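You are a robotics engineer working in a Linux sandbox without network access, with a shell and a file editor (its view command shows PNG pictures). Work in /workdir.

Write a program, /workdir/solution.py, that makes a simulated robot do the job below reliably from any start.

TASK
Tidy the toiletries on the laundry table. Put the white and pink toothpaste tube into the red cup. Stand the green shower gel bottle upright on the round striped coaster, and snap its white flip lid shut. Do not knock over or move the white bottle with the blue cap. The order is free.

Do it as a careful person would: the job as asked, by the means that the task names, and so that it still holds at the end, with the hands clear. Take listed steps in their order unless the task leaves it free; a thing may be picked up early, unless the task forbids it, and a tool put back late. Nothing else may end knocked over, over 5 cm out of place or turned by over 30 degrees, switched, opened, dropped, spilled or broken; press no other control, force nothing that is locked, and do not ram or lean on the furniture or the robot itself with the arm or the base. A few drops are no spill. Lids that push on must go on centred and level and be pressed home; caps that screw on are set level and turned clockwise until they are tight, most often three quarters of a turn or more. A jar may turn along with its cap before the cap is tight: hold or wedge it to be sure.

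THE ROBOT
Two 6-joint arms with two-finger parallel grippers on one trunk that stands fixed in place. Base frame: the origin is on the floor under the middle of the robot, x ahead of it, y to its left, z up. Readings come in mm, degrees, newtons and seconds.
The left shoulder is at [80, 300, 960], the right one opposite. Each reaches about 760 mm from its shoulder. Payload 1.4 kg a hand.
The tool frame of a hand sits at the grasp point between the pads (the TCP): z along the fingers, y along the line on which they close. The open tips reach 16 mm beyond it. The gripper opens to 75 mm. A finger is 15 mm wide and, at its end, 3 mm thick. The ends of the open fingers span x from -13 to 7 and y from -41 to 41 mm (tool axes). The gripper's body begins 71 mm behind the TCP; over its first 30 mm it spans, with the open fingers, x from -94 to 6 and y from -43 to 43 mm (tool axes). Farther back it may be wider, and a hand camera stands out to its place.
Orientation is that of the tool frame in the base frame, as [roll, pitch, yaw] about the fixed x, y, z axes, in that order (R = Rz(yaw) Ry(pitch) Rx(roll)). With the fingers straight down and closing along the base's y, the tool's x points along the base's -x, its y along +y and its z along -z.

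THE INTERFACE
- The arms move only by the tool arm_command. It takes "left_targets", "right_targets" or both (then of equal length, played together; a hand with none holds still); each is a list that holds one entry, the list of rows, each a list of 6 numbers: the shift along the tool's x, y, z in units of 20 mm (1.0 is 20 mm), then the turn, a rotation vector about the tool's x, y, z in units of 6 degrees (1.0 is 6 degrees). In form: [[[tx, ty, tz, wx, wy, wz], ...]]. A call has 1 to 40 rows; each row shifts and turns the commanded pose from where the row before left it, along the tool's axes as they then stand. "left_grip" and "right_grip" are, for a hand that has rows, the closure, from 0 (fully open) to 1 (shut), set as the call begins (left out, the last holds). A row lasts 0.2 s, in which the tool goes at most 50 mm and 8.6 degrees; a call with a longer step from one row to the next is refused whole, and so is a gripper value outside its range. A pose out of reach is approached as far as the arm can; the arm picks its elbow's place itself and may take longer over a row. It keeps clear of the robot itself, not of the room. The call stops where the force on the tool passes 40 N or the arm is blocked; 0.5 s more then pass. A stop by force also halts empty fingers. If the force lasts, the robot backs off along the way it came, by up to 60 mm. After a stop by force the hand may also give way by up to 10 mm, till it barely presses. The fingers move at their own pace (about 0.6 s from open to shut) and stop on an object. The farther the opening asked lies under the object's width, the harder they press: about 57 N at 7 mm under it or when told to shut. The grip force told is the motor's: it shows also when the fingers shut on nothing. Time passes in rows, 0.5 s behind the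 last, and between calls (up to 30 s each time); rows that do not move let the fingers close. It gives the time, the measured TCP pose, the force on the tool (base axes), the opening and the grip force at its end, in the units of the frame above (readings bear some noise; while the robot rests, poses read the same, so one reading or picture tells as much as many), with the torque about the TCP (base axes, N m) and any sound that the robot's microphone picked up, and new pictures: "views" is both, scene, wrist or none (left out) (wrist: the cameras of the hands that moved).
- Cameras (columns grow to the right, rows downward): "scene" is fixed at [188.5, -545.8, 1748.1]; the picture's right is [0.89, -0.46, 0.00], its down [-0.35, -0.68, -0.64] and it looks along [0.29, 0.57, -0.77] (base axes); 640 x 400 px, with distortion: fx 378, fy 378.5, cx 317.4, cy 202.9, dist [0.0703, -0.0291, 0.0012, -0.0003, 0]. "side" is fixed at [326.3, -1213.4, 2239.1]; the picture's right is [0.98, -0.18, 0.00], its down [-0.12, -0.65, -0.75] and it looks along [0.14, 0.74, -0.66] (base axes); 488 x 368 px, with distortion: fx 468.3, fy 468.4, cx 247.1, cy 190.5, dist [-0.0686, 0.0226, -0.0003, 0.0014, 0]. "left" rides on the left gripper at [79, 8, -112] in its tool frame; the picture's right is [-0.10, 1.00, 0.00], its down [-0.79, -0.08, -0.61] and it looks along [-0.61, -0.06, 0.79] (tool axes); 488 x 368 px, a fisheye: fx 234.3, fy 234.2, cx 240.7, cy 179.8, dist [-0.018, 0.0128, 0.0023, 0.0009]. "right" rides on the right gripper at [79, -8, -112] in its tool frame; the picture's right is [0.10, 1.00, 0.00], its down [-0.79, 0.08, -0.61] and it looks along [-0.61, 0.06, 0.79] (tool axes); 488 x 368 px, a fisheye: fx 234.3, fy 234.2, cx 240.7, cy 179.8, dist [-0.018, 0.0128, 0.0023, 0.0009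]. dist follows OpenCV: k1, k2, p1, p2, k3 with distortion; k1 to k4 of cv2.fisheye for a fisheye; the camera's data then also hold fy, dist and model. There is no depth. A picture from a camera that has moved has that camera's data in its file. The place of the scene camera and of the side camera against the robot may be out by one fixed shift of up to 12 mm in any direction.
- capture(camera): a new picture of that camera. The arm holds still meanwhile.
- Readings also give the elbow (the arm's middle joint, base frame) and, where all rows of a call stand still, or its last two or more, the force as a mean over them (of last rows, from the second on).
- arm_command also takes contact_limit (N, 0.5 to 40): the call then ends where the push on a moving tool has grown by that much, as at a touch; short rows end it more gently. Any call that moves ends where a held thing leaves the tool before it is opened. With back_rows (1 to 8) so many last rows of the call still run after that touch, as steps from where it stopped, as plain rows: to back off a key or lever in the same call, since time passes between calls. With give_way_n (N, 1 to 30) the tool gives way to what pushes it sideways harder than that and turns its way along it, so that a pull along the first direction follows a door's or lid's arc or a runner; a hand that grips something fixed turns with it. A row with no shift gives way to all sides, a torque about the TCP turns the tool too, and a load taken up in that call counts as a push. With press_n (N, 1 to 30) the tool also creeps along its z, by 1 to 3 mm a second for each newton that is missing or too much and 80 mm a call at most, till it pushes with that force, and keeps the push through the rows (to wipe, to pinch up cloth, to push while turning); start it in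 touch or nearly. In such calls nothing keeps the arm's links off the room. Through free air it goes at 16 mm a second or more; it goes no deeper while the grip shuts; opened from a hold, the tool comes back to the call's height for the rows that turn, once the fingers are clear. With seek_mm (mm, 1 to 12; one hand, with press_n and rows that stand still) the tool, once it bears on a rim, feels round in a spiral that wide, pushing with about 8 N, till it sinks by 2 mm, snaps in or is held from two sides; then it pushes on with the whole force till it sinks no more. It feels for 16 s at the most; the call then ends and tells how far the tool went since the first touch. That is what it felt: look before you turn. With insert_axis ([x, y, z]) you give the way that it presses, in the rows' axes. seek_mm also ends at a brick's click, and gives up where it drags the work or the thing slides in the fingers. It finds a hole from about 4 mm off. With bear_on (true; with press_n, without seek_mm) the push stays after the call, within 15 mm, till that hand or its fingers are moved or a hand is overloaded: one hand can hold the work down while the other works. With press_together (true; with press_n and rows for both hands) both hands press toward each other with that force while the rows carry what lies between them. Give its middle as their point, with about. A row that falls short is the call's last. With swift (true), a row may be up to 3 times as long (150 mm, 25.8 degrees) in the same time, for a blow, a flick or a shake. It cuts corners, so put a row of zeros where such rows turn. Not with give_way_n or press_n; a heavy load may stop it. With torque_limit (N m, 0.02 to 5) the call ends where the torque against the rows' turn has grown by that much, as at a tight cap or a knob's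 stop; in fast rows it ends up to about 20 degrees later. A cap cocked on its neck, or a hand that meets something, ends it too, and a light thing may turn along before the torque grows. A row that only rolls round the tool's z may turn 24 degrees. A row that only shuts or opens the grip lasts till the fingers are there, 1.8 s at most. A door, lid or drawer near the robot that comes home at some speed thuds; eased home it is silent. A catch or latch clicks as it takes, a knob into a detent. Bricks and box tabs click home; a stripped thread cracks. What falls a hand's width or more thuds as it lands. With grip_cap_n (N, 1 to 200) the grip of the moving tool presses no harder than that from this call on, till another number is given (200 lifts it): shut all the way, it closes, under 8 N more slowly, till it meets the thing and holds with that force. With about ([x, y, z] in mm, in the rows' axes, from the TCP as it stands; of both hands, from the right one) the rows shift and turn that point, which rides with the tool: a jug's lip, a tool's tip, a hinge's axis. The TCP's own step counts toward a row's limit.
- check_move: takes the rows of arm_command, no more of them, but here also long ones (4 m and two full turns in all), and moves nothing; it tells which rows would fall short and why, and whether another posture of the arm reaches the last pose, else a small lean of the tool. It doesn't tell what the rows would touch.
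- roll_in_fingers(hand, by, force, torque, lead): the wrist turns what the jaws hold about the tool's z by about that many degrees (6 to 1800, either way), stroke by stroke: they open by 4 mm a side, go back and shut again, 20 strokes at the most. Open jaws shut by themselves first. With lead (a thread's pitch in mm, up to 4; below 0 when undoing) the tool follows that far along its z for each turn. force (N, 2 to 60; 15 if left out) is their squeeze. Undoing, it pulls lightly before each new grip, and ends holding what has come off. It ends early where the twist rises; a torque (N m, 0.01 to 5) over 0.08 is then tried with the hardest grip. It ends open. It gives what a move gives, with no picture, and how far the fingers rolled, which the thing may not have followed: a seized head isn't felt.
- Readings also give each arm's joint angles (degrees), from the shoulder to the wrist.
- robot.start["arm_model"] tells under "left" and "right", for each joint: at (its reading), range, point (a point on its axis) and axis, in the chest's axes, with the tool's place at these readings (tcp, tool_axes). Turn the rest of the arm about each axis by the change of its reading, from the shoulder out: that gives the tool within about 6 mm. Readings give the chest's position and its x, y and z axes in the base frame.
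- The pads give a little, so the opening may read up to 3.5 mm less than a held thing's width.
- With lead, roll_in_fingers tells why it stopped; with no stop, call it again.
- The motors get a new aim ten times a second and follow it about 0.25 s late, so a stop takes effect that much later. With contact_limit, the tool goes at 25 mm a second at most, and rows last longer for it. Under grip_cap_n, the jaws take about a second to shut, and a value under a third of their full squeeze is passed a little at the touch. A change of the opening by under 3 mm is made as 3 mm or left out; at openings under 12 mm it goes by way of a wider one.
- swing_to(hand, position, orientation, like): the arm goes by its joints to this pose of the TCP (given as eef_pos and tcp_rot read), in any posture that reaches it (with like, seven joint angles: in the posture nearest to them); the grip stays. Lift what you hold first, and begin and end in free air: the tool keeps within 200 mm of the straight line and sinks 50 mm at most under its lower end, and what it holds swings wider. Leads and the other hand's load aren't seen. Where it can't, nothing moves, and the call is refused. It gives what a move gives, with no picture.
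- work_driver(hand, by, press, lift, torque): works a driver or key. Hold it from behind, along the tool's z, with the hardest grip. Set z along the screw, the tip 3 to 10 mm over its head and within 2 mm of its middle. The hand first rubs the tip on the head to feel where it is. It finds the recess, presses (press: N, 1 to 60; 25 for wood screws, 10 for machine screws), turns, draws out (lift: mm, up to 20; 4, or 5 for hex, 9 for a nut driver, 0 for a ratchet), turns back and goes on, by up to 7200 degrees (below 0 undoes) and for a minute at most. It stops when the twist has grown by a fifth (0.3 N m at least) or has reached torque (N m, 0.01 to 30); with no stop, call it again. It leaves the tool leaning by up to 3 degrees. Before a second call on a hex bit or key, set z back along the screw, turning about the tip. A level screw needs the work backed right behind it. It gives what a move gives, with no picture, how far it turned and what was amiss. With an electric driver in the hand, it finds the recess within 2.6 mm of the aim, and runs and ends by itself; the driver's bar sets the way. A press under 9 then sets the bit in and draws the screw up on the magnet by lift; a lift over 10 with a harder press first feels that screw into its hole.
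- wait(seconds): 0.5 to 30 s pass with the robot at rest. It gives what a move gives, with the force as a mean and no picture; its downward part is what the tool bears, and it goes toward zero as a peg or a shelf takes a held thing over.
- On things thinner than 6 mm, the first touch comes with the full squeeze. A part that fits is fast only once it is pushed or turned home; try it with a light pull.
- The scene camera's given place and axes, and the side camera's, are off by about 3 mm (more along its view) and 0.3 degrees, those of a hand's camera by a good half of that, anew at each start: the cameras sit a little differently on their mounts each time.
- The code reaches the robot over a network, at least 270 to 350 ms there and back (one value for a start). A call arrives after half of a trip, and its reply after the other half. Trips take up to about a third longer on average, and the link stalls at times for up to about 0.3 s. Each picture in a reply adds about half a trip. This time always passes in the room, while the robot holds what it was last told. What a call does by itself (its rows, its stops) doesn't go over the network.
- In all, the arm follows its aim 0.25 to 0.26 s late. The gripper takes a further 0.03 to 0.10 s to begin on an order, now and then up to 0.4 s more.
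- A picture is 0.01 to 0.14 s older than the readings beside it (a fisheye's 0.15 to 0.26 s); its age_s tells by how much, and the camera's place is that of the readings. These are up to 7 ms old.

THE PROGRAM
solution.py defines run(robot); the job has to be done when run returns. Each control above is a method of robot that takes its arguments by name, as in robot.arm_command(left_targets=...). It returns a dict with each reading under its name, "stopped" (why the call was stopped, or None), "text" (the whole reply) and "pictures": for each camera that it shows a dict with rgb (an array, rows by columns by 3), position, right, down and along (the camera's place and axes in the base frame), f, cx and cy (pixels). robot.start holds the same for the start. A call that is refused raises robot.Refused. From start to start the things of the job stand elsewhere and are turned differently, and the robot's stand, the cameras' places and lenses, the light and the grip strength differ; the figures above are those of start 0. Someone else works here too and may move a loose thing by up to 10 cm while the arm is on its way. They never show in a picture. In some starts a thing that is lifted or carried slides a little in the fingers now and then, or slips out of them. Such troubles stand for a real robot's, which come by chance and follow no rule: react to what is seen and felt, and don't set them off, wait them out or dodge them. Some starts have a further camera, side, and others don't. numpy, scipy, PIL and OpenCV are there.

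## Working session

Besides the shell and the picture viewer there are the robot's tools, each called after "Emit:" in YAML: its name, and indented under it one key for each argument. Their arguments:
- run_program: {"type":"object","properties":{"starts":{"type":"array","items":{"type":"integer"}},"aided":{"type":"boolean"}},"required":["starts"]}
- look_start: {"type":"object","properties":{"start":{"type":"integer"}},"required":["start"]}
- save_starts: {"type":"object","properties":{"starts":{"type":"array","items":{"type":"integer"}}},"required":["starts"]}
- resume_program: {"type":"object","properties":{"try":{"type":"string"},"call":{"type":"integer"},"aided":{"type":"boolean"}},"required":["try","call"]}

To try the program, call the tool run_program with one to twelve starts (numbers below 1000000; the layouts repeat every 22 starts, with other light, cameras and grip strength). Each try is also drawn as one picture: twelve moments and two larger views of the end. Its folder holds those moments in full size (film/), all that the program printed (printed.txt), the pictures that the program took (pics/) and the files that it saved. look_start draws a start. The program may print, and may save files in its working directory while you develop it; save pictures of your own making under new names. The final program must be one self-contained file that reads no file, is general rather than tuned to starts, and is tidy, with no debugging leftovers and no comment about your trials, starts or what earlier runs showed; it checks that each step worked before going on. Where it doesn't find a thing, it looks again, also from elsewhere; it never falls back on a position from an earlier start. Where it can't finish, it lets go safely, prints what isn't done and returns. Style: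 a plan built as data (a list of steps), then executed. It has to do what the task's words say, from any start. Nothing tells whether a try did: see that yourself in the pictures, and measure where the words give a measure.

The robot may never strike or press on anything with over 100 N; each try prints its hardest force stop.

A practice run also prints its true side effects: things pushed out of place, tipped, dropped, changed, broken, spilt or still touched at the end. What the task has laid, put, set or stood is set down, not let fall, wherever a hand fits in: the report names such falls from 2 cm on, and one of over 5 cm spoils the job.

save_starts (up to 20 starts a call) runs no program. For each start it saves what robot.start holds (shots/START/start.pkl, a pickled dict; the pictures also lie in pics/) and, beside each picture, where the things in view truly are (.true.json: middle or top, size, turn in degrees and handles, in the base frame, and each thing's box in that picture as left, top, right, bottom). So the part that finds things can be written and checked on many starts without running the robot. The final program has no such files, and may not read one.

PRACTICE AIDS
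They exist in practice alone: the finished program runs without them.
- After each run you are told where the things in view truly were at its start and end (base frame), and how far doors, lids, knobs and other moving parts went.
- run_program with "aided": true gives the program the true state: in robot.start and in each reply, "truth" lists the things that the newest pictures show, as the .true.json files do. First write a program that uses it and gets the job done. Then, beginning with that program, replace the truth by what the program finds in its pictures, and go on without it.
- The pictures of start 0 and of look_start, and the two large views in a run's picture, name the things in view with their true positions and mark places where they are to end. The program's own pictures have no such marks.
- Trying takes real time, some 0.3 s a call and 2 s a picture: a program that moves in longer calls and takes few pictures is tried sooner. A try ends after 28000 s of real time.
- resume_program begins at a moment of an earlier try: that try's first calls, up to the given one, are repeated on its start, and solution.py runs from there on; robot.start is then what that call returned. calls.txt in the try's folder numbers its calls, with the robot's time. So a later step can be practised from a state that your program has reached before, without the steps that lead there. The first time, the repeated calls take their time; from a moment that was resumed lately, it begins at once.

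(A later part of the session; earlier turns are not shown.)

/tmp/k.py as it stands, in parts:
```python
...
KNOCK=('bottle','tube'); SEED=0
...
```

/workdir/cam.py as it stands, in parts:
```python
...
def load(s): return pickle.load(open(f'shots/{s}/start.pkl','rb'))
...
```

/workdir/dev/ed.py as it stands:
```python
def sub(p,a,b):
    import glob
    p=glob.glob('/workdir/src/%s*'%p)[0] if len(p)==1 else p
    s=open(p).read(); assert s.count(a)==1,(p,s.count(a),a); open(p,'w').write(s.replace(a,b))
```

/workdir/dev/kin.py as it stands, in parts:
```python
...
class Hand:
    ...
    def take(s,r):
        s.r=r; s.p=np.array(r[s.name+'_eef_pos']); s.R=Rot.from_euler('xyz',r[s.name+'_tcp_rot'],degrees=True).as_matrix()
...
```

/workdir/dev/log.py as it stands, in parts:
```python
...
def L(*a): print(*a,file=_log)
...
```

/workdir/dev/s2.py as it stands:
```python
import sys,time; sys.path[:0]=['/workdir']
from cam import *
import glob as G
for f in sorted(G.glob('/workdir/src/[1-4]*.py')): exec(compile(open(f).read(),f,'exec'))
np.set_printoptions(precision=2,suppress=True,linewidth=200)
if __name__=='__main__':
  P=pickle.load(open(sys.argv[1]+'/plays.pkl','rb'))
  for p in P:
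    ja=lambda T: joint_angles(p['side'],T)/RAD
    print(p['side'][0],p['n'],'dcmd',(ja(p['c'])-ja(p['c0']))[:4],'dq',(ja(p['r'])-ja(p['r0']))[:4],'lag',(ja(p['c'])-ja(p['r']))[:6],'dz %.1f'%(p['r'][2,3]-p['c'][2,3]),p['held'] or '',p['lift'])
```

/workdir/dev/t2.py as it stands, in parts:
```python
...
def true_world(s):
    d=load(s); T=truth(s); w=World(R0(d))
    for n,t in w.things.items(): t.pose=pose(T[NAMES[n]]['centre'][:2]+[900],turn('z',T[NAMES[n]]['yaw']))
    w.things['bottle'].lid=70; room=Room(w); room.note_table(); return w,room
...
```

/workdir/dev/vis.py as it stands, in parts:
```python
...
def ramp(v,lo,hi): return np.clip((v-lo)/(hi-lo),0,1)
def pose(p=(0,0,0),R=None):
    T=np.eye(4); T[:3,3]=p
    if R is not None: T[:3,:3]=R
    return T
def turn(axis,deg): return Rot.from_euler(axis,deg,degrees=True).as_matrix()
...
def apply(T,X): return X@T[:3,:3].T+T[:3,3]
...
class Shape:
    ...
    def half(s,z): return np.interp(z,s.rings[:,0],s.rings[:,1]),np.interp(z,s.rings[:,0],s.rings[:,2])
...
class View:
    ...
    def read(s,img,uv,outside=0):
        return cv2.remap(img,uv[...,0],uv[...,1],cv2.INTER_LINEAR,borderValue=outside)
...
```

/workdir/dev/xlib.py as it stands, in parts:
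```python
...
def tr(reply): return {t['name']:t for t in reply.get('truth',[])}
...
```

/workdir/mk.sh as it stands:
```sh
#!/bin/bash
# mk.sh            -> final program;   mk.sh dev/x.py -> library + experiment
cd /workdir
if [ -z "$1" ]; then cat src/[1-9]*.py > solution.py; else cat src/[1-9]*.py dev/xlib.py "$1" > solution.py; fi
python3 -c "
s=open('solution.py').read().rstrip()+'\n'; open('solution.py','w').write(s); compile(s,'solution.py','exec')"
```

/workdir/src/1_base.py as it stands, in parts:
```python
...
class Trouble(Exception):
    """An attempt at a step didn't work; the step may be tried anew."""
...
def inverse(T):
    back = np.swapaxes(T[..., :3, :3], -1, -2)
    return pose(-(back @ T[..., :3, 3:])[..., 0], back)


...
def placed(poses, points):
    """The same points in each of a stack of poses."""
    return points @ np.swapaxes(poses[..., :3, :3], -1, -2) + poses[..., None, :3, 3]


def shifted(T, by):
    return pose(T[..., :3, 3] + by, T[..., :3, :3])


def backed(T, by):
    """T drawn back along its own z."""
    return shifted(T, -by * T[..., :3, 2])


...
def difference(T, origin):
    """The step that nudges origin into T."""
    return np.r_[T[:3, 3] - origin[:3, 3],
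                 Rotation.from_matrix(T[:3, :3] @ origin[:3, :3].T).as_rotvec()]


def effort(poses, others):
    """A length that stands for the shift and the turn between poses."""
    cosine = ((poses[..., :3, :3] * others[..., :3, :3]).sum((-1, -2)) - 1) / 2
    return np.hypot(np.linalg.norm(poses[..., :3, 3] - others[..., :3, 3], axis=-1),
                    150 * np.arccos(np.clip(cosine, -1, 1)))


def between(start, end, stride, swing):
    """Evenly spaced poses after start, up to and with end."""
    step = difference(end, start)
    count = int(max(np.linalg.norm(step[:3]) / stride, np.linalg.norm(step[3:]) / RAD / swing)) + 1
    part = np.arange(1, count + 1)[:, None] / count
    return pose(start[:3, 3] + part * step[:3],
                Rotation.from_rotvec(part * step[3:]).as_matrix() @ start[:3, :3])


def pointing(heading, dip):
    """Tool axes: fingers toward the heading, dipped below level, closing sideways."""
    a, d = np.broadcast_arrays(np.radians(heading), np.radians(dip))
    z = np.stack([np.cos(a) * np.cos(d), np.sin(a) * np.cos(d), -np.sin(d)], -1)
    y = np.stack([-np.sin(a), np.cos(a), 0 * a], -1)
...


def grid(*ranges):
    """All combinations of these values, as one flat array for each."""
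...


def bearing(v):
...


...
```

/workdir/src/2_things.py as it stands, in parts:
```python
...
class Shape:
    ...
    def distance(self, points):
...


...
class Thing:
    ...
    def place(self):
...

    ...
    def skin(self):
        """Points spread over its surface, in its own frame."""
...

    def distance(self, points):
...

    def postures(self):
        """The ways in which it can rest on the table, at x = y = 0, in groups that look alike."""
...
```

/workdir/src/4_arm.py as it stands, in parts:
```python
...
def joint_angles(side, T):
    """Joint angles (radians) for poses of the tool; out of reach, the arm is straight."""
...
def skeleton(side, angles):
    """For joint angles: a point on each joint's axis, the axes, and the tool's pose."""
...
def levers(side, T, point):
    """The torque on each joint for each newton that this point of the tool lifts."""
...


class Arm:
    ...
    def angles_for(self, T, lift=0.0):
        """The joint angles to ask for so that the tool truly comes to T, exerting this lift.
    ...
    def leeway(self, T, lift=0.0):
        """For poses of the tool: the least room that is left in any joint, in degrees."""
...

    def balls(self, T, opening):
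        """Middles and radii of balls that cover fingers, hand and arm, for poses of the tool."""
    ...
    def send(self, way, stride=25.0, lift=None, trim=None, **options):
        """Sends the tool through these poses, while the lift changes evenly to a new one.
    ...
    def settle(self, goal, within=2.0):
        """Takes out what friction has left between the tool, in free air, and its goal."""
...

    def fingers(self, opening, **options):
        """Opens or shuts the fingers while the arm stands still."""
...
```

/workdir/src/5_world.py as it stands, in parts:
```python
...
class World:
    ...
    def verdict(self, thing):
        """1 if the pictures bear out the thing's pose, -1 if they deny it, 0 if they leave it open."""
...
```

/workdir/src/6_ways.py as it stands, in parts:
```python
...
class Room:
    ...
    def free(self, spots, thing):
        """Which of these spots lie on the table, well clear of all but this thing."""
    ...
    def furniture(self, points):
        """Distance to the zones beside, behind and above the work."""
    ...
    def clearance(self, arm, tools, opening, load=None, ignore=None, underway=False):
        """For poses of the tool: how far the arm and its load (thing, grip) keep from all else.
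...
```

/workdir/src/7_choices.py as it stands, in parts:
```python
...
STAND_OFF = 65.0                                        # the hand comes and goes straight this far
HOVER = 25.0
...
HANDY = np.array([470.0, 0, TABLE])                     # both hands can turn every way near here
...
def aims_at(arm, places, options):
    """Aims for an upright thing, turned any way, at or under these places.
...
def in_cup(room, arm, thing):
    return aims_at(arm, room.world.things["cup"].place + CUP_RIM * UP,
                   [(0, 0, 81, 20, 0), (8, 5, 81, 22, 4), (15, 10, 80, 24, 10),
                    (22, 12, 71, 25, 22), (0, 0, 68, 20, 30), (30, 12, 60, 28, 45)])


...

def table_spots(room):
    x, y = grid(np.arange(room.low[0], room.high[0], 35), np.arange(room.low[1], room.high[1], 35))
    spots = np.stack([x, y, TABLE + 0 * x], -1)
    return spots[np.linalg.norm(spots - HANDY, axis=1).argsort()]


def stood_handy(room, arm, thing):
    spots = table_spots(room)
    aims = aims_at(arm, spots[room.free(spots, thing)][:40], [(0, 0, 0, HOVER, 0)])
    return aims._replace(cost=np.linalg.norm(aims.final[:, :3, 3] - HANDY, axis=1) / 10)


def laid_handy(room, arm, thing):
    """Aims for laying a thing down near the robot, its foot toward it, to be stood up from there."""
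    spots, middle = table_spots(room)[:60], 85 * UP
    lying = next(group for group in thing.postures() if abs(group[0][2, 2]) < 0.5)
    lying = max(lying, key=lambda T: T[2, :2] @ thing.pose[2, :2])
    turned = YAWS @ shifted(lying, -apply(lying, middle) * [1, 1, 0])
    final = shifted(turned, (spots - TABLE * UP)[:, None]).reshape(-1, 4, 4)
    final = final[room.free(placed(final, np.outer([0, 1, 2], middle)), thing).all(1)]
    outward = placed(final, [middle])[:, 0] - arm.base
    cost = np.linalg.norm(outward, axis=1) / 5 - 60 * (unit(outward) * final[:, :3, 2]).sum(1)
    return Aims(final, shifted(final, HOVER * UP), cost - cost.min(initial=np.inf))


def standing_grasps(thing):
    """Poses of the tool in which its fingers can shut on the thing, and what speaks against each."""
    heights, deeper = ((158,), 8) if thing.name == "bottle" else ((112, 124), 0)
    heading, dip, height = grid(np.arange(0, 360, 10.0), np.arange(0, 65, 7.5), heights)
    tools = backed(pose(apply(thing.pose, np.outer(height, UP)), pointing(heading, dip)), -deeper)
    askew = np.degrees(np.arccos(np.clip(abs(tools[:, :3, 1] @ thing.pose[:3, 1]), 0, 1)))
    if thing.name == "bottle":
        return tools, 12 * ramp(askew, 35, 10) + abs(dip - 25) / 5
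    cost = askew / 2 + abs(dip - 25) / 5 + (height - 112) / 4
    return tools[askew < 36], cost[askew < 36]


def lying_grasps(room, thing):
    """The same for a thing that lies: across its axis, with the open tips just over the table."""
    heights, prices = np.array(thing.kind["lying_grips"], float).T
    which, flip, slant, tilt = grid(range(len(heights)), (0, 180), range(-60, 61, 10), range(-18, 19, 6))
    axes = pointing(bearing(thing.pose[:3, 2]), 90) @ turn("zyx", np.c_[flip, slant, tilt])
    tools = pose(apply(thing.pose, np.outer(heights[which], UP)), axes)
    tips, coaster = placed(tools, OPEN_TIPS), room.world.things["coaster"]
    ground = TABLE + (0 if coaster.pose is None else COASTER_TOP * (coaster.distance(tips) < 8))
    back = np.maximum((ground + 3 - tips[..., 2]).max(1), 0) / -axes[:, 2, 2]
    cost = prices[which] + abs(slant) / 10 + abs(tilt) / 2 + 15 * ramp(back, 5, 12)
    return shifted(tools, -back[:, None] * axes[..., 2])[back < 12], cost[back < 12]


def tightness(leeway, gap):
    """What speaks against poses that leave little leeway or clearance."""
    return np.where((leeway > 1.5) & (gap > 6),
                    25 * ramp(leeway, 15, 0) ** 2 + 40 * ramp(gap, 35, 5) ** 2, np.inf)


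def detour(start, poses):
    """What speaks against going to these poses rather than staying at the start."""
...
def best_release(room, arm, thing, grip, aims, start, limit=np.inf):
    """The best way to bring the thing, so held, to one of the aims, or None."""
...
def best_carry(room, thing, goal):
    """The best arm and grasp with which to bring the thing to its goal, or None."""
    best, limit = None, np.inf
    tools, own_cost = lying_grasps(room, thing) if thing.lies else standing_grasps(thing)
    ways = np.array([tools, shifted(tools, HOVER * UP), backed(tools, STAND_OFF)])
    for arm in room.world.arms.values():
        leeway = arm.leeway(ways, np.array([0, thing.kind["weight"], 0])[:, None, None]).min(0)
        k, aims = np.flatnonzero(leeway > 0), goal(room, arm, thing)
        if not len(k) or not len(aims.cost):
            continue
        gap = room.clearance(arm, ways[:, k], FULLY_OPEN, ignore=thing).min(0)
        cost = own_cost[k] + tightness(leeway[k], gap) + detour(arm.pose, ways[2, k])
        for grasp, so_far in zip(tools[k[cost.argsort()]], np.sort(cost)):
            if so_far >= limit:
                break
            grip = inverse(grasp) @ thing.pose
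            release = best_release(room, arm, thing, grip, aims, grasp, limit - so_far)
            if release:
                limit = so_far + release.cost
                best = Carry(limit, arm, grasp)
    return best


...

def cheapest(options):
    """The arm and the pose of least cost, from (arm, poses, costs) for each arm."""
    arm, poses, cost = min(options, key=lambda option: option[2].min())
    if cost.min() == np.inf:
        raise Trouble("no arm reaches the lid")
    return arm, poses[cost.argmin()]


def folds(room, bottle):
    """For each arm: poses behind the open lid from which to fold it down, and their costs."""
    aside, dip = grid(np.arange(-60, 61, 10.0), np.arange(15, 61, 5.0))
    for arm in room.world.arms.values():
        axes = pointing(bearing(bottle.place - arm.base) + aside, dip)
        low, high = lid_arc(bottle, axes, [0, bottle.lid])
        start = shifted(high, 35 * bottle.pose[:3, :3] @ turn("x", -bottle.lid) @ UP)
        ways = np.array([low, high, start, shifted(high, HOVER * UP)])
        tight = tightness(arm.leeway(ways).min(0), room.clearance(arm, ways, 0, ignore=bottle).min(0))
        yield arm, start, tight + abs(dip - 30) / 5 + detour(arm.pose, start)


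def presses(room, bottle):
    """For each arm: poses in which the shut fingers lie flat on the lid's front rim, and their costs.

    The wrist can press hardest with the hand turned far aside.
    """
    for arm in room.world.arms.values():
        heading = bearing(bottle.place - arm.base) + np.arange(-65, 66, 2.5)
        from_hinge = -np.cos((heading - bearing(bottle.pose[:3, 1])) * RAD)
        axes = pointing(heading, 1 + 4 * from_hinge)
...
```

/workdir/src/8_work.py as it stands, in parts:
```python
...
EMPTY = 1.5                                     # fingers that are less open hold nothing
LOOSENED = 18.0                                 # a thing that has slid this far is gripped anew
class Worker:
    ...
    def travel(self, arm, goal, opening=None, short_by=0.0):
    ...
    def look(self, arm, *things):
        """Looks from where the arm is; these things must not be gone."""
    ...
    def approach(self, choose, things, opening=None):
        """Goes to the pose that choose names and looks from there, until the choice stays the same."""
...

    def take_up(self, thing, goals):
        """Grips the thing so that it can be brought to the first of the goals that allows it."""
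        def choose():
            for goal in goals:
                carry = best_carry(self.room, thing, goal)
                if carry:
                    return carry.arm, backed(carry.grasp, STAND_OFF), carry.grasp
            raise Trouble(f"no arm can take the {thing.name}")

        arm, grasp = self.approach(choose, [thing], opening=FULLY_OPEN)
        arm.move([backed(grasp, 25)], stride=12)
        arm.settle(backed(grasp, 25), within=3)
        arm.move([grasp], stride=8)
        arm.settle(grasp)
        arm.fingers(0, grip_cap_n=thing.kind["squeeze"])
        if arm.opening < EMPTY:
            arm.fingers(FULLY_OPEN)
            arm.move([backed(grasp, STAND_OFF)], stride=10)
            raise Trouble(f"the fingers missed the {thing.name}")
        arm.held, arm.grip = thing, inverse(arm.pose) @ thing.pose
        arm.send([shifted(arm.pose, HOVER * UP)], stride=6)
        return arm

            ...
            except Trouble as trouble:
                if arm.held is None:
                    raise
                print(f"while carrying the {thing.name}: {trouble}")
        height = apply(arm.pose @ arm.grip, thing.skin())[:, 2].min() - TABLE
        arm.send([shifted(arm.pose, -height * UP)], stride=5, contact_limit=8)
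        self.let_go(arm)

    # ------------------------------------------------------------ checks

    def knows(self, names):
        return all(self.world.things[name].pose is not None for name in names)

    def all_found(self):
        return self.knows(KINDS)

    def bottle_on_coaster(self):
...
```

```bash
cd /workdir && export OPENBLAS_NUM_THREADS=1
cat > /tmp/a.py <<'E'
import sys; sys.path[:0]=['/workdir','/workdir/dev']
from s2 import *
rows=[]
for d in sorted(G.glob('runs/019*')+G.glob('runs/020*')):
    P=pickle.load(open(d+'/plays.pkl','rb')); bad=set()
    for p in P:
        if p['st']: bad.add(p['side'])
        if p['side'] in bad or p['lift']<0 or not len(p['aims']): continue
        q=joint_angles(p['side'],p['r']); lag=(q-joint_angles(p['side'],p['c']))
        pt=np.array([0,0,0.]); lv=levers(p['side'],p['r'],pt)/STIFFNESS
        rows.append((int(d.split('start')[1]),p['side']=='left',{None:0,'tube':1,'bottle':2}[p['held']],p['lift'],-np.degrees(np.arcsin(p['r'][2,2])),q[2]/RAD,p['r'][2,3]-p['c'][2,3],*(lag/RAD),*(lv/RAD)))
A=np.array(rows); np.set_printoptions(precision=2)
for h in (0,1,2):
    m=(A[:,2]==h)&((A[:,3]>0)|(h==0)); B=A[m]; lv=B[:,14:17]; lag=B[:,8:11]; w=-(lv*lag).sum()/(lv*lv).sum(); res=lag+w*lv
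    print('held',h,'n',m.sum(),'weight %.2f'%w,'sd',res.std(0))
    for lo,hi in((-30,0),(0,8),(8,20),(20,40),(40,91)):
        k=(B[:,4]>=lo)&(B[:,4]<hi)
        if k.any(): print('   dip',lo,hi,k.sum(),'mean',res[k].mean(0),'sd',res[k].std(0),'max',abs(res[k]).max(0))
    for lo,hi in((0,45),(45,70),(70,180)):
        k=(B[:,5]>=lo)&(B[:,5]<hi)
        if k.any(): print('   J3',lo,hi,k.sum(),'mean',res[k].mean(0),'sd',res[k].std(0),'max',abs(res[k]).max(0))
E
python3 /tmp/a.py
```

```text
held 0 n 453 weight 0.07 sd [0.58 0.64 0.84]
   dip -30 0 29 mean [-0.18 -0.16  0.06] sd [0.54 0.48 1.27] max [0.99 1.17 3.32]
   dip 0 8 91 mean [-0.14  0.1  -0.04] sd [0.61 0.75 1.34] max [1.37 1.82 3.27]
   dip 8 20 104 mean [-0.14  0.09  0.1 ] sd [0.6  0.5  0.57] max [1.34 1.18 1.37]
   dip 20 40 146 mean [-0.07  0.06  0.09] sd [0.61 0.65 0.54] max [1.68 1.94 1.44]
   dip 40 91 83 mean [ 0.02 -0.02 -0.16] sd [0.42 0.69 0.57] max [1.25 1.71 1.51]
   J3 0 45 8 mean [ 0.1  -0.52  0.17] sd [0.66 0.48 0.34] max [1.25 1.55 0.84]
   J3 45 70 88 mean [-0.08 -0.1  -0.04] sd [0.75 0.91 0.94] max [1.68 1.94 2.66]
   J3 70 180 357 mean [-0.1   0.09  0.03] sd [0.52 0.55 0.82] max [1.34 1.61 3.32]
held 1 n 95 weight 1.39 sd [0.8  0.6  0.77]
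   dip -30 0 10 mean [-0.62  0.31  0.15] sd [0.26 0.62 0.64] max [0.9  1.68 1.16]
   dip 0 8 38 mean [-0.7   0.36  0.25] sd [0.42 0.61 0.69] max [1.49 1.95 1.31]
   dip 8 20 28 mean [-0.13  0.36 -0.37] sd [0.88 0.58 0.83] max [2.93 1.43 3.4 ]
   dip 20 40 17 mean [ 0.68  0.2  -0.01] sd [0.64 0.59 0.55] max [1.31 1.81 1.15]
   dip 40 91 2 mean [-0.25  0.24 -1.33] sd [0.45 0.53 0.17] max [0.7  0.77 1.5 ]
   J3 0 45 11 mean [-0.77  0.44 -0.32] sd [0.74 0.56 1.18] max [2.93 1.38 3.4 ]
   J3 45 70 54 mean [-0.47  0.34  0.03] sd [0.63 0.65 0.75] max [1.49 1.95 1.5 ]
   J3 70 180 30 mean [ 0.28  0.24 -0.01] sd [0.79 0.52 0.57] max [1.2  1.43 1.21]
held 2 n 113 weight 2.59 sd [0.78 0.76 0.9 ]
   dip -30 0 2 mean [ 0.28 -0.44 -1.26] sd [0.4  0.23 1.68] max [0.68 0.68 2.94]
   dip 0 8 5 mean [-0.28  0.33 -0.35] sd [0.62 0.35 0.33] max [0.88 0.63 0.69]
   dip 8 20 39 mean [ 0.03  0.   -0.03] sd [0.61 0.65 0.96] max [1.17 1.4  3.51]
   dip 20 40 52 mean [ 0.35 -0.05  0.04] sd [0.85 0.83 0.77] max [1.88 2.58 3.18]
   dip 40 91 15 mean [ 0.27 -0.22 -0.09] sd [0.83 0.82 0.99] max [2.12 1.86 2.41]
   J3 0 45 12 mean [-0.29 -0.43  0.1 ] sd [0.71 0.99 1.49] max [2.12 1.86 3.18]
   J3 45 70 44 mean [ 0.22  0.14 -0.11] sd [0.88 0.75 0.63] max [1.88 2.58 2.41]
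   J3 70 180 57 mean [ 0.29 -0.11 -0.02] sd [0.66 0.66 0.9 ] max [1.3  1.4  3.51]
```

```bash
cd /workdir && export OPENBLAS_NUM_THREADS=1 PYTHONPATH=dev && python3 - <<'E'
from ed import sub
sub('4','''        self.clicked = False                    # whether a click has been heard
''','''        self.clicked = False                    # whether a click has been heard
        self.adrift = False                     # whether a stop has left the command only roughly known
''')
sub('4','''            if reply["stopped"]:
                self.command, self.lift = self.reading, 0.0
                return reply["stopped"]
            if "out of reach" in reply["text"]:
                self.command = skeleton(self.side, self.angles_for(self.pose, self.lift))[2]
                return "a pose is out of reach"
        self.command = poses[-1]
        return None

    def move(self, way, **options):
        stopped = self.send(way, **options)
        if stopped:
            raise Trouble(f"the {self.side} arm stopped: {stopped}")
''','''            if reply["stopped"] or "out of reach" in reply["text"]:
                self.lift, self.adrift = 0.0 if reply["stopped"] else self.lift, True
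                self.command = skeleton(self.side, self.angles_for(self.pose, self.lift))[2]
                return reply["stopped"] or "a pose is out of reach"
        self.command = poses[-1]
        return None

    def move(self, way, **options):
        """Like send, but a stop is trouble, unless the soft arm has merely stuck close to its goal."""
        stopped = self.send(way, **options)
        if stopped and not ("blocked" in stopped and effort(self.pose, way[-1]) < STICKS_WITHIN):
            raise Trouble(f"the {self.side} arm stopped: {stopped}")

    def anchor(self):
        """In free air after a stop: gives the arm its command outright, so that it is known again."""
        if self.adrift:
            with suppress(self.robot.Refused):
                angles = Rotation.from_matrix(self.command[:3, :3]).as_euler("xyz", degrees=True)
                self.take(self.robot.swing_to(hand=self.side, position=self.command[:3, 3].tolist(),
                                              orientation=angles.tolist(),
                                              like=list(self.reply[self.side + "_joint angles"])))
                self.adrift = bool(self.reply["stopped"])
''')
sub('4','''FULLY_OPEN = 75.0
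''','''STICKS_WITHIN = 40.0                            # near the stretch, the tool may stick this far off
FULLY_OPEN = 75.0
''')
sub('8','''        arm.move(poses[::-stride][::-1], stride=40, opening=opening)
''','''        arm.move(poses[::-stride][::-1], stride=40, opening=opening)
        arm.anchor()
''')
sub('2','weight=2.5','weight=2.6'); sub('2','weight=1.0','weight=1.3')
E
grep -n "def crop\|def looks\|def rundir\|def sheet" -A6 cam.py | head -50
```

```text
20:def crop(im,c,h,w=None,k=4,gam=1.0):
21-    w=w or h
22-    M=np.array([[k,0,-k*(c[0]-w)],[0,k,-k*(c[1]-h)]],float)
23-    o=cv2.warpAffine(im,M,(int(2*w*k),int(2*h*k)),flags=cv2.INTER_CUBIC)
24-    if gam!=1: o=(255*(o/255.)**gam).astype(np.uint8)
25-    return o
26-def pic(f):
--
30:def sheet(ims,n,out,scale=1):
31-    h=max(i.shape[0] for i in ims); w=max(i.shape[1] for i in ims)
32-    ims=[cv2.copyMakeBorder(i,0,h-i.shape[0],0,w-i.shape[1],0) for i in ims]
33-    while len(ims)%n: ims.append(np.zeros_like(ims[0]))
34-    o=np.vstack([np.hstack(ims[i:i+n]) for i in range(0,len(ims),n)])
35-    if scale!=1: o=cv2.resize(o,None,fx=scale,fy=scale,interpolation=cv2.INTER_AREA)
36-    cv2.imwrite(out,o)
--
44:def looks(d):
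45-    L=pickle.load(open(d+'/looks.pkl','rb')); fs=[f for f in sorted(glob.glob(d+'/pics/*.png')) if not f.split('/')[-1].startswith('000')]
46-    for l in L: l['files']={c:fs.pop(0) for c in l['pics']}
47-    return L
48:def rundir(s,run=''): return sorted(glob.glob(f'/workdir/runs/{run}*_start{s}'))[-1]
```

```bash
cd /workdir && export OPENBLAS_NUM_THREADS=1 PYTHONPATH=dev && python3 - <<'E'
from ed import sub
import re
s=open('src/7_choices.py').read()
a=s.index('def laid_handy'); b=s.index('def standing_grasps'); s=s[:a]+s[b:]
a=s.index('def table_spots'); b=s.index('def standing_grasps')
s=s[:a]+'''def stood_handy(room, arm, thing):
    x, y = grid(np.arange(room.low[0], room.high[0], 35), np.arange(room.low[1], room.high[1], 35))
    spots = np.stack([x, y, TABLE + 0 * x], -1)
    spots = spots[room.free(spots, thing) & (np.linalg.norm(spots - thing.place, axis=1) > 20)]
    spots = spots[np.linalg.norm(spots - HANDY, axis=1).argsort()[:40]]
    aims = aims_at(arm, spots, [(0, 0, 0, HOVER, 0)])
    return aims._replace(cost=np.linalg.norm(aims.final[:, :3, 3] - HANDY, axis=1) / 10)


'''+s[b:]
a=s.index('def lying_grasps'); b=s.index('def tightness')
s=s[:a]+'''def lying_grasps(room, thing):
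    """The same for the top of a thing that lies, with the open tips just over the table.

    Fingers that come askew turn the thing into line as they shut.
    """
    flip, slant, tilt, askew = grid((0, 180), range(-60, 61, 10), range(-24, 25, 6), (-28, -14, 0, 14, 28))
    top = apply(thing.pose, thing.kind["top"] * UP)
    axes = pointing(bearing(thing.pose[:3, 2]) + askew, 90) @ turn("zyx", np.c_[flip, slant, tilt])
    tips, coaster = placed(pose(top, axes), OPEN_TIPS), room.world.things["coaster"]
    ground = TABLE + (0 if coaster.pose is None else COASTER_TOP * (coaster.distance(tips) < 8))
    back = np.maximum((ground + 1 - tips[..., 2]).max(1), 0) / -axes[:, 2, 2]
    tools = backed(pose(top, axes), back[:, None])
    wide, deep = SHAPES[thing.kind["parts"][0]].half(thing.kind["top"])
    bite = (top[2] - placed(tools, OPEN_TIPS * [1, 0, 1])[..., 2].min(1)
            - (wide - deep) * abs(np.sin(tilt * RAD)))
    cost = abs(slant) / 10 + abs(tilt) / 2 + abs(askew) / 3 + 20 * ramp(bite, 11, 4)
    return tools[bite > 4], cost[bite > 4]


'''+s[b:]
s=s.replace("    tools, own_cost = lying_grasps(room, thing) if thing.lies else standing_grasps(thing)\n","    tools, own_cost = standing_grasps(thing)\n")
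s=s.replace('''def cheapest(options):
    """The arm and the pose of least cost, from (arm, poses, costs) for each arm."""
    arm, poses, cost = min(options, key=lambda option: option[2].min())
    if cost.min() == np.inf:
        raise Trouble("no arm reaches the lid")
    return arm, poses[cost.argmin()]
''','''def cheapest(options):
    """The arm and the pose of least cost, from (arm, poses, costs) for each arm."""
    arm, poses, cost = min(options, key=lambda option: option[2].min(initial=np.inf))
    if cost.min(initial=np.inf) == np.inf:
        raise Trouble("no arm reaches it")
    return arm, poses[cost.argmin()]


def hoists(room, thing):
    """For each arm: pairs of poses, to grip a lying thing's top and to let it hang, and their costs."""
    low, own_cost = lying_grasps(room, thing)
    ways, top = np.array([low, backed(low, STAND_OFF)]), thing.kind["top"]
    along, heading, dip = grid((0, top / 2, top), np.arange(0, 360, 15), (15, 30, 45, 60))
    below = apply(thing.pose, np.outer(along, UP)) * [1, 1, 0]
    high = pose(below + (TABLE + top + HOVER) * UP, pointing(heading, dip))
    twist = np.degrees(np.arccos(np.clip(low[:, :3, 1] @ high[:, :3, 1].T, -1, 1)))
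    for arm in room.world.arms.values():
        middles, radii = arm.balls(low, FULLY_OPEN)
        palm = (thing.distance(middles) - radii)[:, 2 * len(FINGER_BALLS):].min(1) + 5
        gap = np.minimum(room.clearance(arm, ways, FULLY_OPEN, ignore=thing).min(0), palm)
        grip = own_cost + tightness(arm.leeway(ways).min(0), gap) + detour(arm.pose, ways[1])
        hang = tightness(arm.leeway(high, thing.kind["weight"]), room.clearance(arm, high, 50, ignore=thing))
        cost = grip[:, None] + hang + np.where(twist < 65, twist / 3, np.inf)
        i, j = np.unravel_index(cost.argsort(None)[:60], cost.shape)
        lifts = np.array([between(a, b, 1e9, 1e9, 4) for a, b in zip(low[i], high[j])])
        passing = tightness(arm.leeway(lifts).min(1), room.clearance(arm, lifts, 50, ignore=thing).min(1))
        yield arm, np.stack([low[i], high[j]], 1), cost[i, j] + passing / 2
''')
s=s.replace('''                   [(0, 0, 81, 20, 0), (8, 5, 81, 22, 4), (15, 10, 80, 24, 10),
                    (22, 12, 71, 25, 22), (0, 0, 68, 20, 30), (30, 12, 60, 28, 45)])''','''                   [(0, 0, 81, 42, 0), (8, 5, 81, 42, 4), (15, 10, 80, 42, 10), (15, 10, 80, 24, 25),
                    (22, 12, 71, 25, 37), (0, 0, 68, 35, 30), (30, 12, 60, 28, 60)])''')
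open('src/7_choices.py','w').write(s)
sub('1','''def between(start, end, stride, swing):
    """Evenly spaced poses after start, up to and with end."""
    step = difference(end, start)
    count = int(max(np.linalg.norm(step[:3]) / stride, np.linalg.norm(step[3:]) / RAD / swing)) + 1
''','''def between(start, end, stride, swing, least=1):
    """Evenly spaced poses after start, up to and with end."""
    step = difference(end, start)
    count = int(max(np.linalg.norm(step[:3]) / stride, np.linalg.norm(step[3:]) / RAD / swing)) + least
''')
sub('2','weight=2.6, middle=75, squeeze=45, lying_grips=[(170, 0), (95, 20)],','weight=2.6, middle=75, top=170, squeeze=45, light_squeeze=7,')
sub('2','weight=1.3, middle=55, squeeze=14, lying_grips=[(104, 0), (92, 4), (45, 8)],','weight=1.3, middle=55, top=100, squeeze=14, light_squeeze=3,')
s=open('src/8_work.py').read()
a=s.index('    def take_up'); b=s.index('    # ------------------------------------------------------------ checks')
s=s[:a]+'''    def grasp(self, arm, thing, grasp, squeeze):
        """Goes straight in from the stand-off and shuts the fingers on the thing."""
        arm.move([backed(grasp, 25)], stride=12)
        arm.settle(backed(grasp, 25), within=3)
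        arm.move([grasp], stride=8)
        arm.settle(grasp)
        arm.fingers(0, grip_cap_n=squeeze)
        if arm.opening < EMPTY:
            arm.fingers(FULLY_OPEN)
            arm.move([backed(grasp, STAND_OFF)], stride=10)
            raise Trouble(f"the fingers missed the {thing.name}")
        arm.held, arm.grip = thing, inverse(arm.pose) @ thing.pose

    def take_up(self, thing, goals):
        """Grips the standing thing so that it can be brought to the first goal that allows it."""
        def choose():
            for goal in goals:
                carry = not thing.lies and best_carry(self.room, thing, goal)
                if carry:
                    return carry.arm, backed(carry.grasp, STAND_OFF), carry.grasp
            raise Trouble(f"no arm can take the {thing.name}")

        arm, grasp = self.approach(choose, [thing], opening=FULLY_OPEN)
        self.grasp(arm, thing, grasp, thing.kind["squeeze"])
        arm.send([shifted(arm.pose, HOVER * UP)], stride=6)
        return arm

    def hoist(self, thing):
        """Lifts the lying thing by its top, held so lightly that it swings upright."""
        def choose():
            if not thing.lies:
                raise Trouble(f"the {thing.name} isn't lying after all")
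            arm, (low, high) = cheapest(hoists(self.room, thing))
            return arm, backed(low, STAND_OFF), (low, high)

        arm, (low, high) = self.approach(choose, [thing], opening=FULLY_OPEN)
        self.grasp(arm, thing, low, thing.kind["light_squeeze"])
        across = high[:3, 1] * np.sign(arm.grip[1, 0])
        hanging = pose(high[:3, 3] - thing.kind["top"] * UP, turn("z", bearing(across)))
        arm.grip = inverse(high) @ hanging
        for _ in range(4):
            if not arm.send([high], stride=8) or arm.opening < EMPTY:
                break
        arm.fingers(0, grip_cap_n=thing.kind["squeeze"])
        return arm

    def set_down(self, arm, goals, target):
        """Brings the held thing to the first of the goals that its grip allows."""
        thing = arm.held

        def choose():
            for goal in goals:
                aims = goal(self.room, arm, thing)
                release = len(aims.cost) and best_release(self.room, arm, thing, arm.grip, aims, arm.pose)
                if release:
                    return arm, release.entry, release
            raise Trouble(f"the {thing.name} can't be put down as it is held")

        _, release = self.approach(choose, target)
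        almost = shifted(release.final, 8 * UP)
        try:
            arm.move([almost], stride=8)
        except Trouble:
            arm.send([release.entry], stride=8)
            raise
        arm.settle(almost, within=3)
        arm.send([shifted(release.final, -2 * UP)], lift=0, stride=4, still=2)
        self.let_go(arm)

    def let_go(self, arm):
        arm.send([], lift=0, trim=np.zeros(6))
        arm.fingers(min(arm.opening + 40, FULLY_OPEN))
        self.world.release(arm)
        arm.move([backed(shifted(arm.pose, 4 * UP), STAND_OFF)], stride=10)
        self.world.look(arm)

    def carry(self, thing, goal, *target):
        """Carries the thing to its goal or, failing that, to where it can be taken up better."""
        goals = [goal, stood_handy]
        arm = self.hoist(thing) if thing.lies else self.take_up(thing, goals)
        held_at = inverse(arm.grip)[:3, 3]
        for attempt in range(6):
            try:
                self.look(arm)
                slid = np.linalg.norm(inverse(arm.grip)[:3, 3] - held_at)
                if attempt < 4:
                    return self.set_down(arm, [right_below] * (slid > LOOSENED) + goals, target)
                return self.set_down(arm, [right_below, stood_handy], [])
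            except Trouble as trouble:
                if arm.held is None:
                    raise
                print(f"while carrying the {thing.name}: {trouble}")
        height = apply(arm.pose @ arm.grip, thing.skin())[:, 2].min() - TABLE
        arm.send([shifted(arm.pose, -height * UP)], stride=4)
        self.let_go(arm)

'''+s[b:]
s=s.replace('[right_below] * (slid > LOOSENED) + goals','([right_below] if slid > LOOSENED else []) + goals')
open('src/8_work.py','w').write(s)
E
cat > dev/t9.py <<'E'
# coverage of lying recovery
import sys; sys.path[:0]=['/workdir','/workdir/dev']
from t2 import *
from multiprocessing import Pool
name=sys.argv[1]
def job(i):
    rng=np.random.default_rng(i); w,room=true_world(i%22); t=w.things[name]; goal=on_coaster if name=='bottle' else in_cup
    for a in w.arms.values(): a.reading=a.home
    B=w.things['bottle']; B.lid=0; target=w.things['coaster' if name=='bottle' else 'cup']
    if name=='tube': B.pose=shifted(pose(w.things['coaster'].place,B.pose[:3,:3]),8*UP)
    p0=t.place.copy(); P=[T for g in list(t.postures())[1:] for T in g]
    for k in range(100):
        foot=p0+(target.place-p0)*rng.uniform(0,0.8)+rng.normal(0,15,3); foot[2]=0
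        t.pose=shifted(P[rng.integers(len(P))],foot); t.pose=shifted(t.pose,t.pose[:3,2]*[20,20,0])
        sk=apply(t.pose,t.skin())
        if min(o.distance(sk).min() for o in w.known if o is not t)>2 and apply(t.pose,70*UP)[0]>room.low[0]-50: break
    mid=apply(t.pose,t.kind['top']*UP); rel=bearing(t.pose[:3,2]); o=[]; t0=time.process_time()
    r=min(np.hypot(*(mid-a.base)[:2]) for a in w.arms.values())
    try: a,(low,high)=cheapest(hoists(room,t))
    except Trouble: return i,mid[:2].round(),'r%d'%r,round(rel),['NONE']
    try: room.way(a,backed(low,STAND_OFF),75)
    except Trouble: o.append('!way')
    a.reading=high; t.pose=pose(high[:3,3]-t.kind['top']*UP,turn('z',bearing(high[:3,1]))); a.held,a.grip=t,inverse(high)@t.pose
    for g in (goal,stood_handy):
        rr=best_release(room,a,t,a.grip,g(room,a,t),high)
        if rr: break
    if not rr: o.append('NOREL')
    else:
        try: room.way(a,rr.entry,40); o.append(g.__name__)
        except Trouble: o.append('!way2')
    return i,mid[:2].round(),'r%d'%r,round(rel),o,'%.1fs'%(time.process_time()-t0)
R=Pool(2).map(job,range(int(sys.argv[2])),1)
print(*[' '.join(map(str,r)) for r in R if 'NO' in str(r[4]) or '!' in str(r[4]) or 'v' in sys.argv],sep=' | ')
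print(Counter(' '.join(r[4]) for r in R))
E
time python3 dev/t9.py bottle 88; time python3 dev/t9.py tube 88
```

```text
Traceback (most recent call last):
  File "/workdir/dev/t9.py", line 3, in <module>
    from t2 import *
  File "/workdir/dev/t2.py", line 3, in <module>
    from cam import *
  File "/workdir/cam.py", line 1, in <module>
    import numpy as np, cv2, pickle, json, glob
ModuleNotFoundError: No module named 'cv2'

real	0m0.164s
user	0m0.105s
sys	0m0.023s
Traceback (most recent call last):
  File "/workdir/dev/t9.py", line 3, in <module>
    from t2 import *
  File "/workdir/dev/t2.py", line 3, in <module>
    from cam import *
  File "/workdir/cam.py", line 1, in <module>
    import numpy as np, cv2, pickle, json, glob
ModuleNotFoundError: No module named 'cv2'

real	0m0.129s
user	0m0.121s
sys	0m0.008s
```

```bash
cd /workdir && echo $PYTHONPATH; export OPENBLAS_NUM_THREADS=1; cp dev/ed.py ed.py; time python3 dev/t9.py bottle 88; time python3 dev/t9.py tube 88
```

```text
8 [432. 419.] r390 130 ['NONE'] | 11 [590. 434.] r546 70 ['NONE'] | 14 [498. 468.] r469 130 ['NONE'] | 21 [404. 447.] r373 130 ['NONE'] | 28 [814. -40.] r797 -50 ['NONE'] | 33 [539. 460.] r505 90 ['NONE'] | 37 [741. 213.] r686 10 ['NONE'] | 52 [593. 483.] r563 90 ['NONE'] | 55 [491. 465.] r461 110 ['NONE'] | 58 [475. 423.] r432 130 ['NONE'] | 59 [741. 296.] r681 30 ['NONE'] | 61 [670. -65.] r653 -30 ['NONE'] | 63 [814.  79.] r785 -10 ['NONE'] | 74 [529. 467.] r497 110 ['NONE'] | 80 [524. 487.] r500 110 ['NONE'] | 81 [718.  30.] r711 -30 ['NONE']
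Counter({'on_coaster': 52, 'stood_handy': 20, 'NONE': 16})
0 [691. -75.] r669 -30 ['NONE'] | 1 [779. -35.] r766 -10 ['NONE'] | 2 [ 756. -150.] r711 30 ['NONE'] | 7 [ 625. -270.] r565 -90 ['NONE'] | 11 [670. -13.] r674 70 ['NONE'] | 15 [680. -12.] r683 50 ['NONE'] | 16 [ 690. -261.] r631 -90 ['NONE'] | 18 [ 643. -365.] r586 -110 ['NONE'] | 19 [ 812. -166.] r763 10 ['NONE'] | 20 [ 786. -124.] r746 -10 ['NONE'] | 23 [720. -92.] r692 -50 ['NONE'] | 24 [660. -68.] r643 110 ['NONE'] | 25 [ 734. -311.] r674 -50 ['NONE'] | 28 [ 575. -396.] r524 -90 ['NONE'] | 30 [807. -38.] r791 -10 ['NONE'] | 40 [ 678. -387.] r624 -90 ['NONE'] | 42 [ 740. -178.] r690 -70 ['NONE'] | 46 [ 822. -209.] r767 -50 ['NONE'] | 52 [711. -72.] r689 -70 ['NONE'] | 56 [ 681. -156.] r637 -90 ['NONE'] | 59 [694.   3.] r700 30 ['NONE'] | 60 [ 618. -291.] r558 -110 ['NONE'] | 62 [ 762. -334.] r702 -50 ['NONE'] | 63 [ 811. -246.] r752 -10 ['NONE'] | 74 [ 682. -144.] r641 -90 ['NONE'] | 76 [ 723. -364.] r666 -110 ['NONE'] | 78 [ 659. -230.] r602 -90 ['NONE'] | 80 [740.  52.] r723 -10 ['NONE'] | 84 [ 823. -234.] r765 10 ['NONE'] | 85 [ 552. -404.] r502 -90 ['NONE'] | 86 [ 669. -203.] r616 -90 ['NONE'] | 87 [ 642. -107.] r613 50 ['NONE']
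Counter({'in_cup': 52, 'NONE': 32, 'stood_handy': 4})
real	0m19.827s
user	0m35.844s
sys	0m2.188s

real	0m10.039s
user	0m18.106s
sys	0m1.358s
```

```bash
cd /workdir && export OPENBLAS_NUM_THREADS=1 && python3 - <<'E'
from ed import sub
sub('5','''            wide = range(-84, 85, 12) if self.verdict(thing) < 1 else ()
            for slide, swing in [*itertools.product((0, 12, 24, 36), (0, -12, 12)), *((0, a) for a in wide)]:
                yield shifted(arm.pose @ pose(axes=turn("y", swing)) @ arm.grip, -slide * UP), HELD
''','''            sure = self.verdict(thing) > 0
            for slide, swing in itertools.product(range(0, 49, 12), range(-96, 97, 12)):
                if abs(swing) <= (12 if sure else 36 if slide else 96):
                    yield arm.pose @ pose(axes=turn("y", swing)) @ backed(arm.grip, slide), HELD
''')
E
cat > dev/knock_only.py <<'E'

# ---- development: tip each thing out of the hand once
_set_down=Worker.set_down; _knocked=set()
def set_down(w,arm,goals,target):
    t=arm.held
    if t.name not in _knocked and t.name in KNOCK:
        _knocked.add(t.name); rng=np.random.default_rng(SEED+int(abs(tr(w.world.robot.start)['toothpaste tube']['centre'][0]))+len(t.name))
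        for k in range(300):
            a=rng.uniform(0,360); f=rng.uniform(0,0.5); d=turn('z',a)[:,0]
            T=shifted(arm.pose,f*(target[0].place-t.place)*[1,1,0]+5*UP); foot=(T@arm.grip)[:3,3]
            R=pose(foot)@pose(axes=Rotation.from_rotvec(np.cross(UP,d)*30*RAD).as_matrix())@pose(-foot); T2=R@T
            line=np.r_[foot[:2],TABLE+20]+np.outer([0,60,120,190],d)
            if min(np.hypot(*(line[2]-b)[:2]) for b in BASES.values())>600 and k<200: continue
            if arm.leeway(T2)>3 and line[:,0].min()>w.room.low[0]-25 and min(o.distance(line).min() for o in w.world.known if o is not t)>(35 if k<150 else 10) and w.room.clearance(arm,T2[None],75,ignore=t)[0]>10 and w.room.furniture(line).min()>30: break
        L('KNOCK',t.name,'toward %.0f'%a,'f %.2f'%f,k)
        w.travel(arm,T); arm.move([T2],stride=10); arm.fingers(75); arm.move([backed(T2,60)]); arm.fingers(75); arm.fingers(0)
        w.look(arm)
    return _set_down(w,arm,goals,target)
Worker.set_down=set_down
E
cat > kb.sh <<'E'
#!/bin/bash
# kb.sh "python settings" harness.py... : logging build with harnesses
cd /workdir; s=$1; shift; (cat dev/log.py; echo "$s"; cat "$@" /dev/null) > /tmp/k.py && ./mk.sh /tmp/k.py
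E
chmod +x kb.sh; ./kb.sh "KNOCK=('bottle','tube'); SEED=0" dev/knock_only.py
```

```text
(no output)
```

Emit:
run_program:
  starts: [2,21]
  aided: true

```text
start 2: the program ran to its end; ended at 1319 s after 461 calls; force stops 0; side effects: shower gel tipped; picture: runs/024_start2/film.png
truly, at the start (base frame, mm): toothpaste tube middle [633.0, -240.0, 982.0], turned -165.0 degrees; glazed cup middle [763.0, -66.0, 945.0], turned 141.0 degrees; shower gel bottle middle [580.0, 11.0, 988.0], turned 86.0 degrees; beaded coaster middle [738.0, 135.0, 904.0], turned -172.0 degrees; shower gel bottle flip lid middle [564.0, 12.0, 1097.0], turned to 70.0 degrees (shut 0.0, open 150.0); cream cleaner middle [900.0, 59.0, 1003.0], turned -122.0 degrees; laundry table right drawer middle [566.0, -373.0, 798.0], slid to 0.0 (shut 0.0, open 270.0); laundry table left drawer middle [566.0, 132.0, 798.0], slid to 0.0 (shut 0.0, open 270.0); spray bottle middle [500.0, -640.0, 1035.0], turned -90.0 degrees
truly, at the end (base frame, mm): toothpaste tube middle [665.0, -201.0, 911.0], turned 106.0 degrees; glazed cup middle [763.0, -66.0, 945.0], turned 141.0 degrees; shower gel bottle middle [623.0, -52.0, 934.0], turned -4.0 degrees; beaded coaster middle [738.0, 135.0, 904.0], turned -172.0 degrees; shower gel bottle flip lid middle [619.0, -144.0, 933.0], turned to -0.0 degrees (shut 0.0, open 150.0); cream cleaner middle [900.0, 59.0, 1003.0], turned -122.0 degrees; fuse box main breaker middle [364.0, 450.0, 1381.0], turned to 28.0 degrees (shut -28.0, open 28.0); fuse box lights breaker middle [390.0, 455.0, 1379.0], turned to 28.0 degrees (shut -28.0, open 28.0); fuse box sockets breaker middle [408.0, 455.0, 1379.0], turned to 28.0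 degrees (shut -28.0, open 28.0); fuse box cover middle [480.0, 434.0, 1357.0], turned to -0.0 degrees (shut 0.0, open 100.0); spray bottle trigger middle [500.0, -603.0, 1125.0], turned to -0.0 degrees (shut 0.0, open 20.0); fuse box oven breaker middle [570.0, 455.0, 1379.0], turned to 28.0 degrees (shut -28.0, open 28.0); spray bottle middle [500.0, -640.0, 1035.0], turned -90.0 degrees
truly, parts that move: shower gel bottle flip lid turns from 0 (shut) to 150 (open) degrees: 70 at the start, -0 to 70 on the way, -0 at the end; laundry table right drawer slides from 0 (shut) to 270 (open) mm: 0 at the start, 0 to 0 on the way, 0 at the end; laundry table left drawer slides from 0 (shut) to 270 (open) mm: 0 at the start, 0 to 0 on the way, 0 at the end; fuse box main breaker turns from -28 (shut) to 28 (open) degrees: 28 at the start, 28 to 28 on the way, 28 at the end; fuse box lights breaker turns from -28 (shut) to 28 (open) degrees: 28 at the start, 28 to 28 on the way, 28 at the end; fuse box cover turns from 0 (shut) to 100 (open) degrees: -0 at the start, -0 to -0 on the way, -0 at the end; fuse box sockets breaker turns from -28 (shut) to 28 (open) degrees: 28 at the start, 28 to 28 on the way, 28 at the end; spray bottle trigger turns from 0 (shut) to 20 (open) degrees: -0 at the start, -0 to -0 on the way, -0 at the end
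stand the gel bottle on the coaster: the bottle has slipped out of the fingers
put the toothpaste tube into the cup: the tube has slipped out of the fingers
put the toothpaste tube into the cup: the tube has slipped out of the fingers
put the toothpaste tube into the cup: the tube has slipped out of the fingers
put the toothpaste tube into the cup: the tube has slipped out of the fingers
put the toothpaste tube into the cup: the tube has slipped out of the fingers
put the toothpaste tube into the cup: the tube has slipped out of the fingers
put the toothpaste tube into the cup: the tube has slipped out of the fingers
put the toothpaste tube into the cup: the tube has slipped out of the fingers
put the toothpaste tube into the cup: the tube has slipped out of the fingers
put the toothpaste tube into the cup: the tube has slipped out of the fingers
Not done: find the things; have the gel bottle upright for its lid; fold the flip lid down; snap the flip lid shut; stand the gel bottle on the coaster; put the toothpaste tube into the cup

start 21: the program ran to its end; ended at 697 s after 422 calls; force stops 0; side effects: none; picture: runs/024_start21/film.png
truly, at the start (base frame, mm): toothpaste tube middle [557.0, -318.0, 982.0], turned 168.0 degrees; glazed cup middle [579.0, -71.0, 945.0], turned -59.0 degrees; shower gel bottle middle [373.0, 245.0, 988.0], turned -155.0 degrees; beaded coaster middle [583.0, 338.0, 904.0], turned 90.0 degrees; shower gel bottle flip lid middle [380.0, 230.0, 1097.0], turned to 70.0 degrees (shut 0.0, open 150.0); cream cleaner middle [899.0, 53.0, 1003.0], turned 159.0 degrees; laundry table right drawer middle [516.0, -423.0, 798.0], slid to 0.0 (shut 0.0, open 270.0); laundry table left drawer middle [516.0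, 82.0, 798.0], slid to 0.0 (shut 0.0, open 270.0)
truly, at the end (base frame, mm): toothpaste tube middle [532.0, -220.0, 911.0], turned 115.0 degrees; glazed cup middle [579.0, -71.0, 945.0], turned -59.0 degrees; shower gel bottle middle [567.0, 337.0, 996.0], turned -87.0 degrees; beaded coaster middle [583.0, 338.0, 904.0], turned 90.0 degrees; shower gel bottle flip lid middle [567.0, 337.0, 1088.0], turned to -0.0 degrees (shut 0.0, open 150.0); cream cleaner middle [899.0, 53.0, 1003.0], turned 159.0 degrees; fuse box main breaker middle [314.0, 400.0, 1381.0], turned to 28.0 degrees (shut -28.0, open 28.0); fuse box lights breaker middle [340.0, 405.0, 1379.0], turned to 28.0 degrees (shut -28.0, open 28.0); fuse box sockets breaker middle [358.0, 405.0, 1379.0], turned to 28.0 degrees (shut -28.0, open 28.0); fuse box cover middle [430.0, 384.0, 1357.0], turned to -0.0 degrees (shut 0.0, open 100.0); fuse box oven breaker middle [520.0, 405.0, 1379.0], turned to 28.0 degrees (shut -28.0, open 28.0); spray bottle trigger middle [450.0, -653.0, 1125.0], turned to -0.0 degrees (shut 0.0, open 20.0); laundry table right drawer middle [516.0, -423.0, 798.0], slid to 0.0 (shut 0.0, open 270.0)
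truly, parts that move: shower gel bottle flip lid turns from 0 (shut) to 150 (open) degrees: 70 at the start, -0 to 70 on the way, -0 at the end; laundry table right drawer slides from 0 (shut) to 270 (open) mm: 0 at the start, 0 to 0 on the way, 0 at the end; laundry table left drawer slides from 0 (shut) to 270 (open) mm: 0 at the start, 0 to 0 on the way, 0 at the end; fuse box main breaker turns from -28 (shut) to 28 (open) degrees: 28 at the start, 28 to 28 on the way, 28 at the end; fuse box cover turns from 0 (shut) to 100 (open) degrees: -0 at the start, -0 to -0 on the way, -0 at the end; fuse box lights breaker turns from -28 (shut) to 28 (open) degrees: 28 at the start, 28 to 28 on the way, 28 at the end; fuse box sockets breaker turns from -28 (shut) to 28 (open) degrees: 28 at the start, 28 to 28 on the way, 28 at the end; fuse box oven breaker turns from -28 (shut) to 28 (open) degrees: 28 at the start, 28 to 28 on the way, 28 at the end
stand the gel bottle on the coaster: the bottle has slipped out of the fingers
stand the gel bottle on the coaster: the bottle has slipped out of the fingers
put the toothpaste tube into the cup: the tube has slipped out of the fingers
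put the toothpaste tube into the cup: the tube has slipped out of the fingers
put the toothpaste tube into the cup: the tube has slipped out of the fingers
put the toothpaste tube into the cup: the tube has slipped out of the fingers
put the toothpaste tube into the cup: the tube has slipped out of the fingers
put the toothpaste tube into the cup: the tube has slipped out of the fingers
put the toothpaste tube into the cup: the tube has slipped out of the fingers
put the toothpaste tube into the cup: the tube has slipped out of the fingers
put the toothpaste tube into the cup: the tube has slipped out of the fingers
put the toothpaste tube into the cup: the tube has slipped out of the fingers
Not done: put the toothpaste tube into the cup
```

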